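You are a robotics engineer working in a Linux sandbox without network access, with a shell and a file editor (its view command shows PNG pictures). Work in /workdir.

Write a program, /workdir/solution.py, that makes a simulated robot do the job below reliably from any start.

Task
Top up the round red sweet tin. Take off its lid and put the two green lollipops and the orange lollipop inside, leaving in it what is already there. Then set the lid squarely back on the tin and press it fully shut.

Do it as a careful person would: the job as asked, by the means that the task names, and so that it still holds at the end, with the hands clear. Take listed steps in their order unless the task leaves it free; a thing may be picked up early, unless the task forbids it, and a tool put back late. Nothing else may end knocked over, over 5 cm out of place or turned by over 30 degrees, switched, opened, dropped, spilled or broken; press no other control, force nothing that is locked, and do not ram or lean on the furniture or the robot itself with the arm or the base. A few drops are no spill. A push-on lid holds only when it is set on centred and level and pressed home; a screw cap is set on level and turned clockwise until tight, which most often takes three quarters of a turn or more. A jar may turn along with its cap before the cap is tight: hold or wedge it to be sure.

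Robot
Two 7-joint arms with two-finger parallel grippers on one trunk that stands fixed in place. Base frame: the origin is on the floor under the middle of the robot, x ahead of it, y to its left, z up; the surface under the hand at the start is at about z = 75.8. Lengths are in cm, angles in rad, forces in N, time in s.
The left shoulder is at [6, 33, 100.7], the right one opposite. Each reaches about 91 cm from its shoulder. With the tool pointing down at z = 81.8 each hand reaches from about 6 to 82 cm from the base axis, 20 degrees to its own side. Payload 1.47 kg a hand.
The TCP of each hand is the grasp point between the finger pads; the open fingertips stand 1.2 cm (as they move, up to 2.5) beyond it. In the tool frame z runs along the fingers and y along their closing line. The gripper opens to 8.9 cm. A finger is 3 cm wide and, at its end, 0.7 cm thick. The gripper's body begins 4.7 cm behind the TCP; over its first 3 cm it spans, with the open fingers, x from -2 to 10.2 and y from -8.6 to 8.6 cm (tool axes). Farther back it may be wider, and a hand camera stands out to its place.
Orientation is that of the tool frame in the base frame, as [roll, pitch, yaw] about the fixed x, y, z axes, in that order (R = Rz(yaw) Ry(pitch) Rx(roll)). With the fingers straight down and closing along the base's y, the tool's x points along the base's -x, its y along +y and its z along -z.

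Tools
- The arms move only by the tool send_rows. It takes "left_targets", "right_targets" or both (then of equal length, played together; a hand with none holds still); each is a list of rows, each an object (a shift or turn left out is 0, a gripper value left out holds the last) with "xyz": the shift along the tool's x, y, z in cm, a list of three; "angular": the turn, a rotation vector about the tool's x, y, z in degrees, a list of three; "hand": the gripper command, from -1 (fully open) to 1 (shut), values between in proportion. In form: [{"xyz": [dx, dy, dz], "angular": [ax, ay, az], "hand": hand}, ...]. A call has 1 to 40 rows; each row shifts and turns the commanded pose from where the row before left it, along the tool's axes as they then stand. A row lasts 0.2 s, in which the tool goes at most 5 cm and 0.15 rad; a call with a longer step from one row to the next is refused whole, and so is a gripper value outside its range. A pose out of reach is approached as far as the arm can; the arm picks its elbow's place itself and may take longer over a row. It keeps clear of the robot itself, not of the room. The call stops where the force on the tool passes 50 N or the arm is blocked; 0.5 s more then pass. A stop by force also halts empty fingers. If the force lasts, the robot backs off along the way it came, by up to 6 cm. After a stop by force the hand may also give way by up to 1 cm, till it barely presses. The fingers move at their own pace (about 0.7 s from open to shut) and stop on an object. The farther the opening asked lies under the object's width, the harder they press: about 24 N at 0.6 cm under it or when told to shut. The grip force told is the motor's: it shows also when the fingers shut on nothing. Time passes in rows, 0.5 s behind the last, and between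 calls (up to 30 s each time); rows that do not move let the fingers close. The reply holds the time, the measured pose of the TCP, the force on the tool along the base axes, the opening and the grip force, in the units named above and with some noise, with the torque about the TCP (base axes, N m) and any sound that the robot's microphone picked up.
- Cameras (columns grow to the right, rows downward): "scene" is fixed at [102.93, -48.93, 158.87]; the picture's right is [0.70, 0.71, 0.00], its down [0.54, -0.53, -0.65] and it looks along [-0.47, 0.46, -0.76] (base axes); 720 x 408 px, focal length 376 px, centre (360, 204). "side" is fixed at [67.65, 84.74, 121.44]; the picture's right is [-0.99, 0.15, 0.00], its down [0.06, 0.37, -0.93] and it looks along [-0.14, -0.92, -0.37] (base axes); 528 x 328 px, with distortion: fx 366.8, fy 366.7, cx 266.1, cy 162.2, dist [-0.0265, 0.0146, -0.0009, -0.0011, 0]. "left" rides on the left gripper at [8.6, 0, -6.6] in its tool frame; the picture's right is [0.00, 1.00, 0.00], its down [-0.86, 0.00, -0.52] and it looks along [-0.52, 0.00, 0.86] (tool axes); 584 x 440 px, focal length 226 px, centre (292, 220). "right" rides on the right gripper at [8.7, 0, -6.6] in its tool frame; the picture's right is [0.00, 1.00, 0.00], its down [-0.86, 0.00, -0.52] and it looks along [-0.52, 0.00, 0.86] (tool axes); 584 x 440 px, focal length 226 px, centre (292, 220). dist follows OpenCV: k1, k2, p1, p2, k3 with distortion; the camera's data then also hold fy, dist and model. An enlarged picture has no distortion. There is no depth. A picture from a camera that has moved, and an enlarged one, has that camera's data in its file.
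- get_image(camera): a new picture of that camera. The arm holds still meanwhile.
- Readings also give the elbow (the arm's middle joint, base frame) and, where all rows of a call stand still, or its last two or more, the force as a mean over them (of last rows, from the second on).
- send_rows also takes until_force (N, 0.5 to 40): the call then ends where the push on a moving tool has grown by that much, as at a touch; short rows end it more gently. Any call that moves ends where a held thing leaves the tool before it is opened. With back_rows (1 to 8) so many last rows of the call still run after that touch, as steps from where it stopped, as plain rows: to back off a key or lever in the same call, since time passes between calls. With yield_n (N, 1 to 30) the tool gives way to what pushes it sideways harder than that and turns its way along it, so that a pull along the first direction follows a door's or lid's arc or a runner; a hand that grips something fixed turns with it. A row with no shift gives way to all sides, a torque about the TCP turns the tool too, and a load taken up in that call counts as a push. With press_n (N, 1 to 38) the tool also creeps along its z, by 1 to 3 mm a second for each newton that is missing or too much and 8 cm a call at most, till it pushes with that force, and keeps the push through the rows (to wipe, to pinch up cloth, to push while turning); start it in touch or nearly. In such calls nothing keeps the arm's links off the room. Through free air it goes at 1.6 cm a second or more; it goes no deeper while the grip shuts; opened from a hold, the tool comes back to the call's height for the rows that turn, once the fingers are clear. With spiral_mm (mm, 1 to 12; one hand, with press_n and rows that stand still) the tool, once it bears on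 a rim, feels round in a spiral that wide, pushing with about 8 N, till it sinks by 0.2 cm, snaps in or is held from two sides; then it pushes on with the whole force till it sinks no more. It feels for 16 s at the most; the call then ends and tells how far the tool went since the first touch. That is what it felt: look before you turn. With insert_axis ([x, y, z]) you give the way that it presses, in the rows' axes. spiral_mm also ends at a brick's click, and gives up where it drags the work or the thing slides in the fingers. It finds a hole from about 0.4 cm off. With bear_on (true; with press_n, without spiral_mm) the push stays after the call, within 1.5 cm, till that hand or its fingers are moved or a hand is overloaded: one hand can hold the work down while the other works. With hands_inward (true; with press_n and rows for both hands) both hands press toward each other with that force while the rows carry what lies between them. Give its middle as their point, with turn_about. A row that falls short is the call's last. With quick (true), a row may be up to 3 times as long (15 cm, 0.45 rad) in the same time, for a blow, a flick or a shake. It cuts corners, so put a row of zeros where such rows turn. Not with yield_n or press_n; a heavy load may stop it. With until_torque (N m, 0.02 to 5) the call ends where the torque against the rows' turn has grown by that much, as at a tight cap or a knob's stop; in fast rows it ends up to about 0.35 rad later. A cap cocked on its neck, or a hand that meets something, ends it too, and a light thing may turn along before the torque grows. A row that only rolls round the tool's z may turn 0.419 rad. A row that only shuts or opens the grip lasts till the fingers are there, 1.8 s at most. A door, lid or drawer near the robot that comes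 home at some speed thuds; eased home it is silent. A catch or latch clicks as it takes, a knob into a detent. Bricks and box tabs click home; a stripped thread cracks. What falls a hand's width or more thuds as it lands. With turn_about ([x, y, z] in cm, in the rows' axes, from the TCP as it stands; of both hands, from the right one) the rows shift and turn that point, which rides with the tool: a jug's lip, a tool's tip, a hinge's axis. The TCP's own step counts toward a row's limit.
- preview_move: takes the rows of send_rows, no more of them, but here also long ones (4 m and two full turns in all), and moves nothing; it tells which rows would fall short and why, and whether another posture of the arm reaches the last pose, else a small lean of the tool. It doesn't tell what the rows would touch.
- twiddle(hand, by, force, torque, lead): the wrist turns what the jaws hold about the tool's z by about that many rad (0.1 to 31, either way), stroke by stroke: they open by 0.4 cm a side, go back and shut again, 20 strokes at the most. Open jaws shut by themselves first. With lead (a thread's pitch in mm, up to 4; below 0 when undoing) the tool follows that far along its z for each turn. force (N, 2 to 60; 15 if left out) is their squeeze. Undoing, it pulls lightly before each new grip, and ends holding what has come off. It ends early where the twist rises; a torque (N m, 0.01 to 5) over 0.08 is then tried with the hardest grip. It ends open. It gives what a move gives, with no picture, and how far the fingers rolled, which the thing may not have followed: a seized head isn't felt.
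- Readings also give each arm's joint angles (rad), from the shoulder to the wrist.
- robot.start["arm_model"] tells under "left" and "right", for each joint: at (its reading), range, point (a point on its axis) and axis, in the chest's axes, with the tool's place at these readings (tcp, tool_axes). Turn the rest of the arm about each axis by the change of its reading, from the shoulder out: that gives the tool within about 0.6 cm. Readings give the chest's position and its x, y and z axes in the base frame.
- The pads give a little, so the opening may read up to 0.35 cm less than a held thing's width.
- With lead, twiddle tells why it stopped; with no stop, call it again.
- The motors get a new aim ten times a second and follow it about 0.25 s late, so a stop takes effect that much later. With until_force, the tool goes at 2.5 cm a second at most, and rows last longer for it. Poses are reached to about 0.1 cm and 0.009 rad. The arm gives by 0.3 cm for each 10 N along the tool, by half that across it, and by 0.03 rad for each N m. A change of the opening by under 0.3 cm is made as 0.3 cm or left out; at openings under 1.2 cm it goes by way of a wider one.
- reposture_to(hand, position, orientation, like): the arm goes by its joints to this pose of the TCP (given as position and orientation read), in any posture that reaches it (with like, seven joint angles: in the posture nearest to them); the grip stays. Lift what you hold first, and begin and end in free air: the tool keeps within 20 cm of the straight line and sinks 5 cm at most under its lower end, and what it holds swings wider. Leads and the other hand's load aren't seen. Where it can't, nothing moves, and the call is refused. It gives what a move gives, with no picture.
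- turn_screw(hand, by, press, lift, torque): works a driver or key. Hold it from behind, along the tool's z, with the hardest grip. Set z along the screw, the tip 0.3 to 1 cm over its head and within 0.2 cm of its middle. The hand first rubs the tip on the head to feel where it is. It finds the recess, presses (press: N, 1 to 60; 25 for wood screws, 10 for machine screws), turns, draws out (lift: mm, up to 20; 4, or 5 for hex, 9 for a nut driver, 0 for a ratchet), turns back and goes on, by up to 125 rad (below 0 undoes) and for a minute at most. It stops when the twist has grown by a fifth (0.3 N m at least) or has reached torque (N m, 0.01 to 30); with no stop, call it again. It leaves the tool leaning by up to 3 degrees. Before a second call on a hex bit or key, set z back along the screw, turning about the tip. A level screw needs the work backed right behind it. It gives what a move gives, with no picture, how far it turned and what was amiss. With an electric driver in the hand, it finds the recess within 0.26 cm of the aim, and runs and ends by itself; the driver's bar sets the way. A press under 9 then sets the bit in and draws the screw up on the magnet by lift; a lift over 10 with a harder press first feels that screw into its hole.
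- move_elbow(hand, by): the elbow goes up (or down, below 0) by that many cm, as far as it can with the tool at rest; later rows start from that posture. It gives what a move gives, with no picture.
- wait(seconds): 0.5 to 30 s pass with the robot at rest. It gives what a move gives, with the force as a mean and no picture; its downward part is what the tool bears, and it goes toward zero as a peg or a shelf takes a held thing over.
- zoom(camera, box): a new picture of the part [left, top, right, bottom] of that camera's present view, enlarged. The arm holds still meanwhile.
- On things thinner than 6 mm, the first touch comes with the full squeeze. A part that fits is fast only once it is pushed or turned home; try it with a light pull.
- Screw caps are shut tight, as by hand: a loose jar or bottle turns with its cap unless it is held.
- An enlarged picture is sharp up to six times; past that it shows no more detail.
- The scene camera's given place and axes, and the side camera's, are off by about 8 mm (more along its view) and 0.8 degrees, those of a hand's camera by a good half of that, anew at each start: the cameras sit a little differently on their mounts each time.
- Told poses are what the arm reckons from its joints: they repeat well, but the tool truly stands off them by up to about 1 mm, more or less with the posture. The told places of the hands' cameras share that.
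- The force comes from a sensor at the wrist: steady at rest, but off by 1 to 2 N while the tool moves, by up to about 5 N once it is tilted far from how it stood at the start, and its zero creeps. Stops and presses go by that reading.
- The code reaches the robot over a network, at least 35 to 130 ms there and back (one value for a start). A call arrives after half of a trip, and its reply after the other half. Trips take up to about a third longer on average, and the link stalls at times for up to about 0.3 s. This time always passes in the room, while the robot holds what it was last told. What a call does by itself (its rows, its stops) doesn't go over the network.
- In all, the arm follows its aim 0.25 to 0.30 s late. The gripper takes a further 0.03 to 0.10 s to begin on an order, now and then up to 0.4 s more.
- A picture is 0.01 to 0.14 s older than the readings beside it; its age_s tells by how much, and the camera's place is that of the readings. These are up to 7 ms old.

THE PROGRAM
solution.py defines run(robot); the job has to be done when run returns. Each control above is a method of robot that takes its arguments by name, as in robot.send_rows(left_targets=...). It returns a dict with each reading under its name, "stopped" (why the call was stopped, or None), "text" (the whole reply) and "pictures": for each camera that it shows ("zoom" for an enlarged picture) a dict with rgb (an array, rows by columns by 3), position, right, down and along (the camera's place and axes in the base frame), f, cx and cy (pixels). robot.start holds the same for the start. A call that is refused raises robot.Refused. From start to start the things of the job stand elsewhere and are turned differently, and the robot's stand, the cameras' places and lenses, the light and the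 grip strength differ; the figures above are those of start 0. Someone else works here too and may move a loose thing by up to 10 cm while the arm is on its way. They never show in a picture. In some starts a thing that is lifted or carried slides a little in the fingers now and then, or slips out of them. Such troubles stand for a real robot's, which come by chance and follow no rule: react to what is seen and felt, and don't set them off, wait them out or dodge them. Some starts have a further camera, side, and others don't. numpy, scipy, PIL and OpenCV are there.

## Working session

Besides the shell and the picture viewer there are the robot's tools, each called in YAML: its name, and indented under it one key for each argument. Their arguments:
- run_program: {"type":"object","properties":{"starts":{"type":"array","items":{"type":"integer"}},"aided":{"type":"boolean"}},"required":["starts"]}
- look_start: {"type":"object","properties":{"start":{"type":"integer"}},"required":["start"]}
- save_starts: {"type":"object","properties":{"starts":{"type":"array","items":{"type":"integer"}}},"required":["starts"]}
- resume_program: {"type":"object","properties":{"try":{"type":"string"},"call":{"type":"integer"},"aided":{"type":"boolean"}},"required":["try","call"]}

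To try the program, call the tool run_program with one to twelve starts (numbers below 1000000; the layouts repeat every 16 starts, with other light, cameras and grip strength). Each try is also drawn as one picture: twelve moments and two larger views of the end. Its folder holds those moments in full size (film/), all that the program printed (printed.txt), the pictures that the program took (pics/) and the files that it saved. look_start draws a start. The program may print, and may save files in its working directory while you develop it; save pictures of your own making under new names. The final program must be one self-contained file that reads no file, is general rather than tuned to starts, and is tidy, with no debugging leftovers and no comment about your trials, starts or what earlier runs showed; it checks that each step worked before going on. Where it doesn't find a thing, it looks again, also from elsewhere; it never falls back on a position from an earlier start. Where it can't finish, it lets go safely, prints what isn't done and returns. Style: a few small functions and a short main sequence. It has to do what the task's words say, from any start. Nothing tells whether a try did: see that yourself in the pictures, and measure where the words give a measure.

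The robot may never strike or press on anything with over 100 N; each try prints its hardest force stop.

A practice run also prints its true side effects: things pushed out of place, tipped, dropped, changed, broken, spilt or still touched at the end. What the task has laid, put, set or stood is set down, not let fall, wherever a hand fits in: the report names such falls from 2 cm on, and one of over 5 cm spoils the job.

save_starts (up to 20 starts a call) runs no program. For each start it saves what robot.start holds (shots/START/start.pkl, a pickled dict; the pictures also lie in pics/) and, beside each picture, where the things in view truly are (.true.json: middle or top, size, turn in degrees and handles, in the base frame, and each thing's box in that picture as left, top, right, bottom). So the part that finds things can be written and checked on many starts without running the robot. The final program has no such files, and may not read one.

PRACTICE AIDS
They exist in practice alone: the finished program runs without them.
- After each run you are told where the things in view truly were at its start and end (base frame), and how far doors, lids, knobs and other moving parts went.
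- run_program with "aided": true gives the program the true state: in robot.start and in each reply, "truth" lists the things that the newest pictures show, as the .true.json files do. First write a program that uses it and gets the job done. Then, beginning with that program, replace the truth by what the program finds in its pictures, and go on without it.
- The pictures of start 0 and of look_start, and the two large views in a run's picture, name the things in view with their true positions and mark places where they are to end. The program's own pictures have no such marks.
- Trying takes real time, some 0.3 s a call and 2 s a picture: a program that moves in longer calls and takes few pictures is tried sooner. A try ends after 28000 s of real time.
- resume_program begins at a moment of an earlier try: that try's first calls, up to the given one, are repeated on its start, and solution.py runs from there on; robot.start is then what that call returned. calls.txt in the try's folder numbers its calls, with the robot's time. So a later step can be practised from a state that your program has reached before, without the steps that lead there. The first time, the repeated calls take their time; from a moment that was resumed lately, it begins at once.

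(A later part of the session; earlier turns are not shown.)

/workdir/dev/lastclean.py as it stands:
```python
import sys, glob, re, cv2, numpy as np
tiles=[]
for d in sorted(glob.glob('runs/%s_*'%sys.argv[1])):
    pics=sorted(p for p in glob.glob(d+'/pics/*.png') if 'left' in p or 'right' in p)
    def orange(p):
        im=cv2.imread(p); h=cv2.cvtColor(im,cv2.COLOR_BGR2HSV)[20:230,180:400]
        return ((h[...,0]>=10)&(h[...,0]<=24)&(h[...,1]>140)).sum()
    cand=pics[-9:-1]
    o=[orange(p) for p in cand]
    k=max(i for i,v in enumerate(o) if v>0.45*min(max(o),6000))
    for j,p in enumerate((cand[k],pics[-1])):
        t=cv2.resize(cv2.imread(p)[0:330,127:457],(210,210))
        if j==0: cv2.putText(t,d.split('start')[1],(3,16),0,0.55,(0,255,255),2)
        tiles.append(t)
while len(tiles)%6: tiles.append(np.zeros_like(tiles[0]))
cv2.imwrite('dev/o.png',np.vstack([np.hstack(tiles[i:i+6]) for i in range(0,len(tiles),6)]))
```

run_program:
  starts: [6004,6005,6006,6007,6008,6009,6010,6011,6012,6013,6014,6015]

```text
start 6004: the program ran to its end; ended at 233 s after 133 calls; force stops 0; side effects: none; picture: runs/043_start6004/film.png
truly, at the start (base frame, cm): sweet tin middle [63.0, 5.0, 80.0], turned -90.0 degrees; lollipop middle [51.0, 31.6, 76.4], turned -74.0 degrees; lollipop middle [75.0, 27.5, 76.4], turned 140.0 degrees; lollipop middle [57.7, -34.4, 76.4], turned 61.0 degrees; lid middle [63.0, 5.0, 84.8], turned -90.0 degrees
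truly, at the end (base frame, cm): sweet tin middle [63.0, 5.0, 80.0], turned -90.0 degrees; lollipop middle [63.0, 4.9, 81.6], turned -158.0 degrees; lollipop middle [62.8, 5.2, 80.8], turned -173.0 degrees; lollipop middle [62.9, 5.0, 82.4], turned 171.0 degrees; lollipop gift pack middle [47.2, -65.8, 90.0], turned -5.0 degrees; lollipop gift pack middle [47.2, -65.5, 86.0], turned -180.0 degrees; lollipop gift pack middle [47.2, -65.1, 82.0], turned -10.0 degrees; lid middle [63.0, 5.0, 84.8], turned -90.0 degrees; lollipop gift pack middle [47.2, -65.0, 78.0], turned 180.0 degrees; lollipop gift pack middle [74.2, -61.0, 98.0], turned 10.0 degrees; lollipop gift pack middle [74.2, -61.5, 94.0], turned 178.0 degrees; lollipop middle [63.1, 6.3, 80.0], turned 140.0 degrees
Done: the lollipops are in and the lid is shut.

start 6005: the program ran to its end; ended at 239 s after 130 calls; force stops 0; side effects: none; picture: runs/043_start6005/film.png
truly, at the start (base frame, cm): sweet tin middle [58.0, 0.0, 80.0], turned -90.0 degrees; lollipop middle [45.8, 6.6, 76.4], turned -85.0 degrees; lollipop middle [68.8, 21.6, 76.4], turned -93.0 degrees; lollipop middle [63.5, -32.7, 76.4], turned -20.0 degrees; lid middle [58.0, 0.0, 84.8], turned -90.0 degrees
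truly, at the end (base frame, cm): sweet tin middle [58.0, 0.1, 80.0], turned -90.0 degrees; lollipop middle [57.6, 0.0, 81.6], turned -173.0 degrees; lollipop middle [58.1, 0.0, 80.8], turned -173.0 degrees; lollipop middle [58.1, 0.1, 82.4], turned 173.0 degrees; lollipop gift pack middle [42.2, -70.8, 90.0], turned -5.0 degrees; lollipop gift pack middle [42.2, -70.5, 86.0], turned 180.0 degrees; lollipop gift pack middle [69.2, -66.0, 98.0], turned 10.0 degrees; lollipop gift pack middle [42.2, -70.1, 82.0], turned -10.0 degrees; lid middle [58.0, 0.1, 84.8], turned -91.0 degrees; lollipop gift pack middle [69.2, -66.5, 94.0], turned 178.0 degrees
Done: the lollipops are in and the lid is shut.

start 6006: the program ran to its end; ended at 263 s after 147 calls; force stops 0; side effects: none; picture: runs/043_start6006/film.png
truly, at the start (base frame, cm): sweet tin middle [53.0, 10.0, 80.0], turned -90.0 degrees; lollipop middle [35.4, 21.3, 76.4], turned 97.0 degrees; lollipop middle [80.8, 32.8, 76.4], turned -45.0 degrees; lollipop middle [54.5, -24.2, 76.4], turned 6.0 degrees; lid middle [53.0, 10.0, 84.8], turned -90.0 degrees
truly, at the end (base frame, cm): sweet tin middle [53.2, 10.0, 80.0], turned -90.0 degrees; lollipop middle [53.0, 10.1, 80.8], turned -173.0 degrees; lollipop middle [53.1, 10.1, 81.6], turned -160.0 degrees; lollipop middle [52.9, 10.3, 82.4], turned -173.0 degrees; lollipop gift pack middle [37.2, -60.8, 90.0], turned -5.0 degrees; lollipop gift pack middle [64.2, -56.0, 98.0], turned 10.0 degrees; lollipop gift pack middle [37.2, -60.5, 86.0], turned 180.0 degrees; lollipop gift pack middle [64.2, -56.5, 94.0], turned 178.0 degrees; lid middle [53.2, 10.0, 84.8], turned -90.0 degrees; lollipop gift pack middle [37.2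, -60.1, 82.0], turned -10.0 degrees; lollipop gift pack middle [64.2, -57.4, 90.0], turned 5.0 degrees; lollipop gift pack middle [64.2, -57.7, 86.0], turned -170.0 degrees; lollipop gift pack middle [37.2, -60.0, 78.0], turned 180.0 degrees; lollipop gift pack middle [63.4, -57.8, 82.0], turned 170.0 degrees; lollipop gift pack middle [62.8, -58.9, 78.0], turned 180.0 degrees
Setback: the lollipop was missed
Done: the lollipops are in and the lid is shut.

start 6007: the program ran to its end; ended at 228 s after 130 calls; force stops 0; side effects: none; picture: runs/043_start6007/film.png
truly, at the start (base frame, cm): sweet tin middle [58.0, 5.0, 80.0], turned -90.0 degrees; lollipop middle [41.5, 15.4, 76.4], turned -176.0 degrees; lollipop middle [71.3, 28.1, 76.4], turned 156.0 degrees; lollipop middle [47.1, -23.4, 76.4], turned -48.0 degrees; lid middle [58.0, 5.0, 84.8], turned -90.0 degrees
truly, at the end (base frame, cm): sweet tin middle [58.1, 4.9, 80.0], turned -90.0 degrees; lollipop middle [57.6, 5.1, 80.8], turned -177.0 degrees; lollipop middle [57.6, 4.6, 81.6], turned -177.0 degrees; lollipop middle [57.7, 4.9, 82.4], turned -177.0 degrees; lollipop gift pack middle [42.2, -65.8, 90.0], turned -5.0 degrees; lollipop gift pack middle [42.2, -65.5, 86.0], turned 180.0 degrees; lollipop gift pack middle [42.2, -65.1, 82.0], turned -10.0 degrees; lollipop gift pack middle [69.2, -61.0, 98.0], turned 10.0 degrees; lid middle [58.1, 4.9, 84.8], turned -90.0 degrees; lollipop gift pack middle [69.2, -61.5, 94.0], turned 178.0 degrees; lollipop gift pack middle [42.2, -65.0, 78.0], turned 180.0 degrees; lollipop gift pack middle [69.2, -62.4, 90.0], turned 5.0 degrees; lollipop gift pack middle [69.2, -62.7, 86.0], turned -170.0 degrees
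Done: the lollipops are in and the lid is shut.

start 6008: the program ran to its end; ended at 266 s after 155 calls; force stops 0; side effects: none; picture: runs/043_start6008/film.png
truly, at the start (base frame, cm): sweet tin middle [63.0, -5.0, 80.0], turned -90.0 degrees; lollipop middle [57.9, 29.2, 76.4], turned -21.0 degrees; lollipop middle [81.3, 29.0, 76.4], turned 20.0 degrees; lollipop middle [57.8, -32.4, 76.4], turned 66.0 degrees; lid middle [63.0, -5.0, 84.8], turned -90.0 degrees
truly, at the end (base frame, cm): sweet tin middle [63.0, -5.0, 80.0], turned -90.0 degrees; lollipop middle [63.0, -4.8, 80.8], turned -177.0 degrees; lollipop middle [63.6, -5.2, 81.6], turned -114.0 degrees; lollipop middle [62.9, -4.8, 82.4], turned 169.0 degrees; lid middle [63.0, -5.0, 84.8], turned -90.0 degrees; lollipop gift pack middle [47.2, -75.8, 90.0], turned -5.0 degrees
Setback: the lollipop was missed
Done: the lollipops are in and the lid is shut.

start 6009: the program ran to its end; ended at 233 s after 131 calls; force stops 0; side effects: none; picture: runs/043_start6009/film.png
truly, at the start (base frame, cm): sweet tin middle [58.0, 5.0, 80.0], turned -90.0 degrees; lollipop middle [49.6, 28.0, 76.4], turned -178.0 degrees; lollipop middle [65.7, 35.0, 76.4], turned 2.0 degrees; lollipop middle [49.6, -34.5, 76.4], turned 73.0 degrees; lid middle [58.0, 5.0, 84.8], turned -90.0 degrees
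truly, at the end (base frame, cm): sweet tin middle [58.0, 5.0, 80.0], turned -90.0 degrees; lollipop middle [57.8, 5.1, 81.6], turned -173.0 degrees; lollipop middle [58.2, 5.0, 80.8], turned -158.0 degrees; lollipop middle [57.9, 5.0, 82.4], turned 170.0 degrees; lollipop gift pack middle [42.2, -65.8, 90.0], turned -5.0 degrees; lollipop gift pack middle [42.2, -65.5, 86.0], turned 180.0 degrees; lollipop gift pack middle [42.2, -65.1, 82.0], turned -10.0 degrees; lollipop gift pack middle [69.2, -61.0, 98.0], turned 10.0 degrees; lid middle [58.0, 5.0, 84.8], turned -89.0 degrees; lollipop gift pack middle [69.2, -61.5, 94.0], turned 178.0 degrees; lollipop gift pack middle [42.2, -65.0, 78.0], turned 180.0 degrees; lollipop gift pack middle [69.2, -62.4, 90.0], turned 5.0 degrees; lollipop middle [58.2, 6.3, 80.0], turned 140.0 degrees; lollipop middle [58.3, 3.5, 79.2], turned -135.0 degrees; lollipop middle [57.8, 5.7, 78.4], turned 160.0 degrees; lollipop gift pack middle [69.2, -62.7, 86.0], turned -170.0 degrees
Done: the lollipops are in and the lid is shut.

start 6010: the program ran to its end; ended at 272 s after 149 calls; force stops 0; side effects: none; picture: runs/043_start6010/film.png
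truly, at the start (base frame, cm): sweet tin middle [63.0, -5.0, 80.0], turned -90.0 degrees; lollipop middle [63.9, 11.8, 76.4], turned 30.0 degrees; lollipop middle [79.4, 23.7, 76.4], turned -166.0 degrees; lollipop middle [49.1, -4.7, 76.4], turned -62.0 degrees; lid middle [63.0, -5.0, 84.8], turned -90.0 degrees
truly, at the end (base frame, cm): sweet tin middle [63.0, -4.9, 80.0], turned -90.0 degrees; lollipop middle [62.8, -4.8, 80.8], turned -176.0 degrees; lollipop middle [62.8, -4.9, 81.6], turned -176.0 degrees; lollipop middle [63.2, -4.7, 82.4], turned -177.0 degrees; lid middle [63.0, -4.9, 84.8], turned -89.0 degrees; lollipop gift pack middle [47.2, -75.8, 90.0], turned -5.0 degrees
Setback: the lollipop was missed
Done: the lollipops are in and the lid is shut.

start 6011: the program ran to its end; ended at 281 s after 156 calls; force stops 0; side effects: none; picture: runs/043_start6011/film.png
truly, at the start (base frame, cm): sweet tin middle [63.0, 0.0, 80.0], turned -90.0 degrees; lollipop middle [48.2, 2.5, 76.4], turned 52.0 degrees; lollipop middle [66.6, 34.4, 76.4], turned 149.0 degrees; lollipop middle [59.4, -38.1, 76.4], turned 33.0 degrees; lid middle [63.0, 0.0, 84.8], turned -90.0 degrees
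truly, at the end (base frame, cm): sweet tin middle [63.2, 0.1, 80.0], turned -91.0 degrees; lollipop middle [62.9, -0.1, 80.8], turned -178.0 degrees; lollipop middle [62.9, 0.1, 81.6], turned -178.0 degrees; lollipop middle [63.3, 0.4, 82.4], turned 168.0 degrees; lollipop gift pack middle [47.2, -70.8, 90.0], turned -5.0 degrees; lollipop gift pack middle [47.2, -70.5, 86.0], turned 180.0 degrees; lollipop gift pack middle [47.2, -70.1, 82.0], turned -10.0 degrees
Setback: stopped in row 5 (left hand): the held thing left the tool; the commanded pose is now the measured one
Done: the lollipops are in and the lid is shut.

start 6012: the program ran to its end; ended at 237 s after 134 calls; force stops 0; side effects: none; picture: runs/043_start6012/film.png
truly, at the start (base frame, cm): sweet tin middle [58.0, 0.0, 80.0], turned -90.0 degrees; lollipop middle [58.3, 15.0, 76.4], turned -35.0 degrees; lollipop middle [70.8, 37.4, 76.4], turned 167.0 degrees; lollipop middle [45.0, -34.8, 76.4], turned -27.0 degrees; lid middle [58.0, 0.0, 84.8], turned -90.0 degrees
truly, at the end (base frame, cm): sweet tin middle [58.0, 0.0, 80.0], turned -90.0 degrees; lollipop middle [58.0, 0.0, 80.8], turned -173.0 degrees; lollipop middle [57.8, -0.2, 81.6], turned -173.0 degrees; lollipop middle [57.9, 0.1, 82.4], turned 172.0 degrees; lollipop gift pack middle [42.2, -70.8, 90.0], turned -5.0 degrees; lollipop gift pack middle [42.2, -70.5, 86.0], turned 180.0 degrees; lollipop gift pack middle [69.2, -66.0, 98.0], turned 10.0 degrees; lollipop gift pack middle [42.2, -70.1, 82.0], turned -10.0 degrees; lid middle [58.0, 0.0, 84.8], turned -89.0 degrees; lollipop gift pack middle [69.2, -66.5, 94.0], turned 178.0 degrees
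Done: the lollipops are in and the lid is shut.

start 6013: the program ran to its end; ended at 245 s after 140 calls; force stops 0; side effects: none; picture: runs/043_start6013/film.png
truly, at the start (base frame, cm): sweet tin middle [63.0, -5.0, 80.0], turned -90.0 degrees; lollipop middle [75.5, 29.3, 76.4], turned 42.0 degrees; lollipop middle [80.4, 15.4, 76.4], turned 108.0 degrees; lollipop middle [48.5, -38.6, 76.4], turned 45.0 degrees; lid middle [63.0, -5.0, 84.8], turned -90.0 degrees
truly, at the end (base frame, cm): sweet tin middle [63.0, -4.9, 80.0], turned -90.0 degrees; lollipop middle [62.8, -4.8, 80.8], turned -178.0 degrees; lollipop middle [62.7, -4.8, 81.6], turned -175.0 degrees; lollipop middle [63.0, -4.7, 82.4], turned 168.0 degrees; lid middle [63.0, -4.9, 84.8], turned -90.0 degrees; lollipop gift pack middle [47.2, -75.8, 90.0], turned -5.0 degrees
Done: the lollipops are in and the lid is shut.

start 6014: the program ran to its end; ended at 227 s after 130 calls; force stops 0; side effects: none; picture: runs/043_start6014/film.png
truly, at the start (base frame, cm): sweet tin middle [58.0, -5.0, 80.0], turned -90.0 degrees; lollipop middle [43.4, 12.9, 76.4], turned 118.0 degrees; lollipop middle [50.2, 27.6, 76.4], turned 175.0 degrees; lollipop middle [65.4, -42.7, 76.4], turned -115.0 degrees; lid middle [58.0, -5.0, 84.8], turned -90.0 degrees
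truly, at the end (base frame, cm): sweet tin middle [58.0, -4.9, 80.0], turned -90.0 degrees; lollipop middle [57.5, -5.1, 80.8], turned -177.0 degrees; lollipop middle [57.7, -4.9, 81.6], turned -176.0 degrees; lollipop middle [57.7, -4.8, 82.4], turned -177.0 degrees; lid middle [58.0, -4.9, 84.8], turned -90.0 degrees; lollipop middle [58.2, -3.6, 80.0], turned 140.0 degrees; lollipop middle [58.3, -6.4, 79.2], turned -135.0 degrees; lollipop middle [57.8, -4.2, 78.4], turned 160.0 degrees; lollipop middle [57.9, -5.8, 77.6], turned -155.0 degrees; lollipop gift pack middle [42.2, -75.8, 90.0], turned -5.0 degrees; lollipop middle [57.7, -4.9, 76.8], turned 180.0 degrees
Done: the lollipops are in and the lid is shut.

start 6015: the program ran to its end; ended at 223 s after 130 calls; force stops 0; side effects: none; picture: runs/043_start6015/film.png
truly, at the start (base frame, cm): sweet tin middle [58.0, 5.0, 80.0], turned -90.0 degrees; lollipop middle [61.4, 42.3, 76.4], turned -170.0 degrees; lollipop middle [69.2, 26.8, 76.4], turned -114.0 degrees; lollipop middle [42.3, -17.2, 76.4], turned 19.0 degrees; lid middle [58.0, 5.0, 84.8], turned -90.0 degrees
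truly, at the end (base frame, cm): sweet tin middle [58.0, 5.0, 80.0], turned -90.0 degrees; lollipop middle [57.7, 5.0, 81.5], turned -173.0 degrees; lollipop middle [57.9, 4.8, 80.8], turned -173.0 degrees; lollipop middle [57.9, 5.0, 82.3], turned 173.0 degrees; lollipop gift pack middle [42.2, -65.8, 90.0], turned -5.0 degrees; lollipop gift pack middle [42.2, -65.5, 86.0], turned 180.0 degrees; lollipop gift pack middle [69.2, -61.0, 98.0], turned 10.0 degrees; lollipop gift pack middle [42.2, -65.1, 82.0], turned -10.0 degrees; lid middle [58.0, 5.0, 84.8], turned -90.0 degrees; lollipop gift pack middle [69.2, -61.5, 94.0], turned 178.0 degrees; lollipop gift pack middle [42.2, -65.0, 78.0], turned 180.0 degrees; lollipop gift pack middle [69.2, -62.4, 90.0], turned 5.0 degrees; lollipop gift pack middle [69.2, -62.7, 86.0], turned -170.0 degrees
Done: the lollipops are in and the lid is shut.
```

```bash
cd /workdir; python dev/lastclean.py 043; cat runs/039_*/printed.txt runs/040_*/printed.txt runs/043_*/printed.txt | grep -E "Setback|Done|Not done" | sed -E 's/stopped in row [0-9]+ \((left|right) hand\): //' | sort | uniq -c; cmp solution.py runs/043_start6015/solution.py && echo "final file = tested file"
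```

```text
     36 Done: the lollipops are in and the lid is shut.
      2 Setback: the fingers did not get down beside the lollipop
      7 Setback: the held thing left the tool; the commanded pose is now the measured one
      1 Setback: the left hand fell short
      7 Setback: the lollipop was missed
final file = tested file
```

View /workdir/dev/o.png

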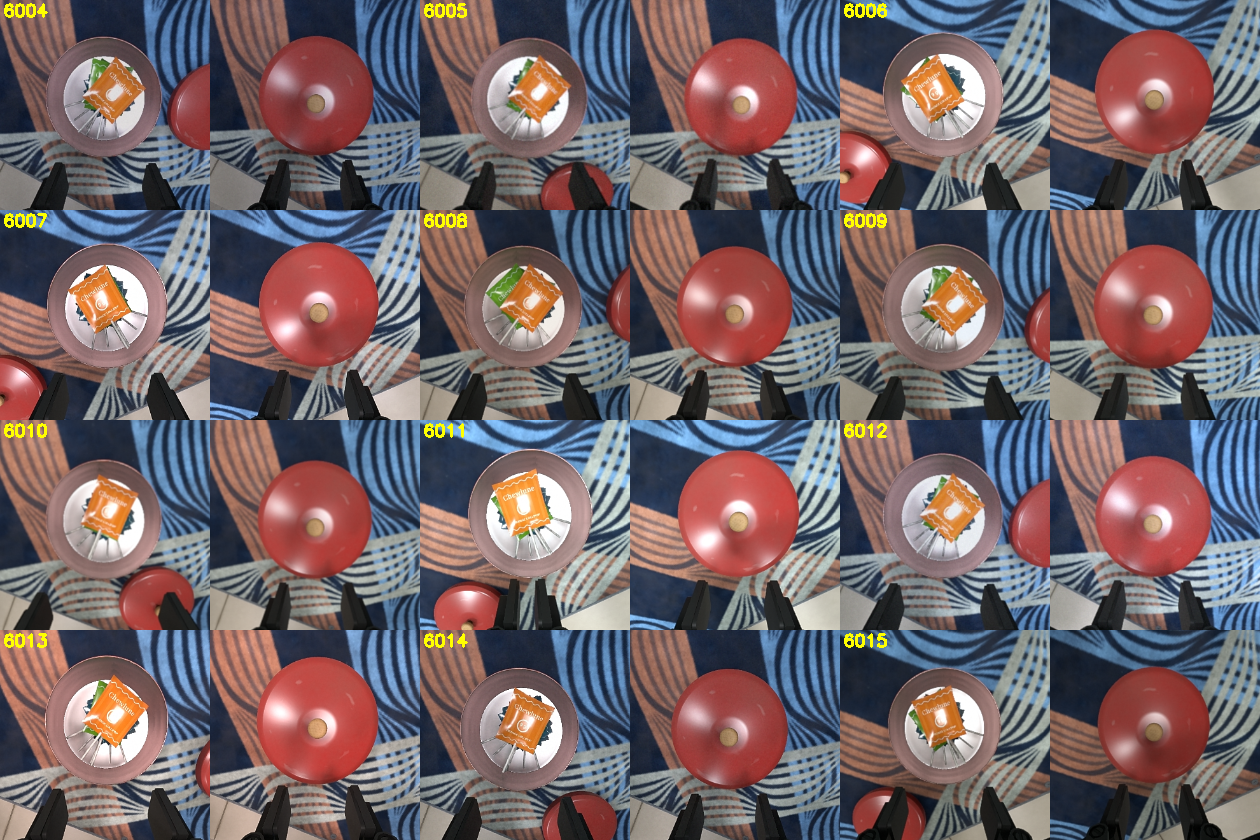

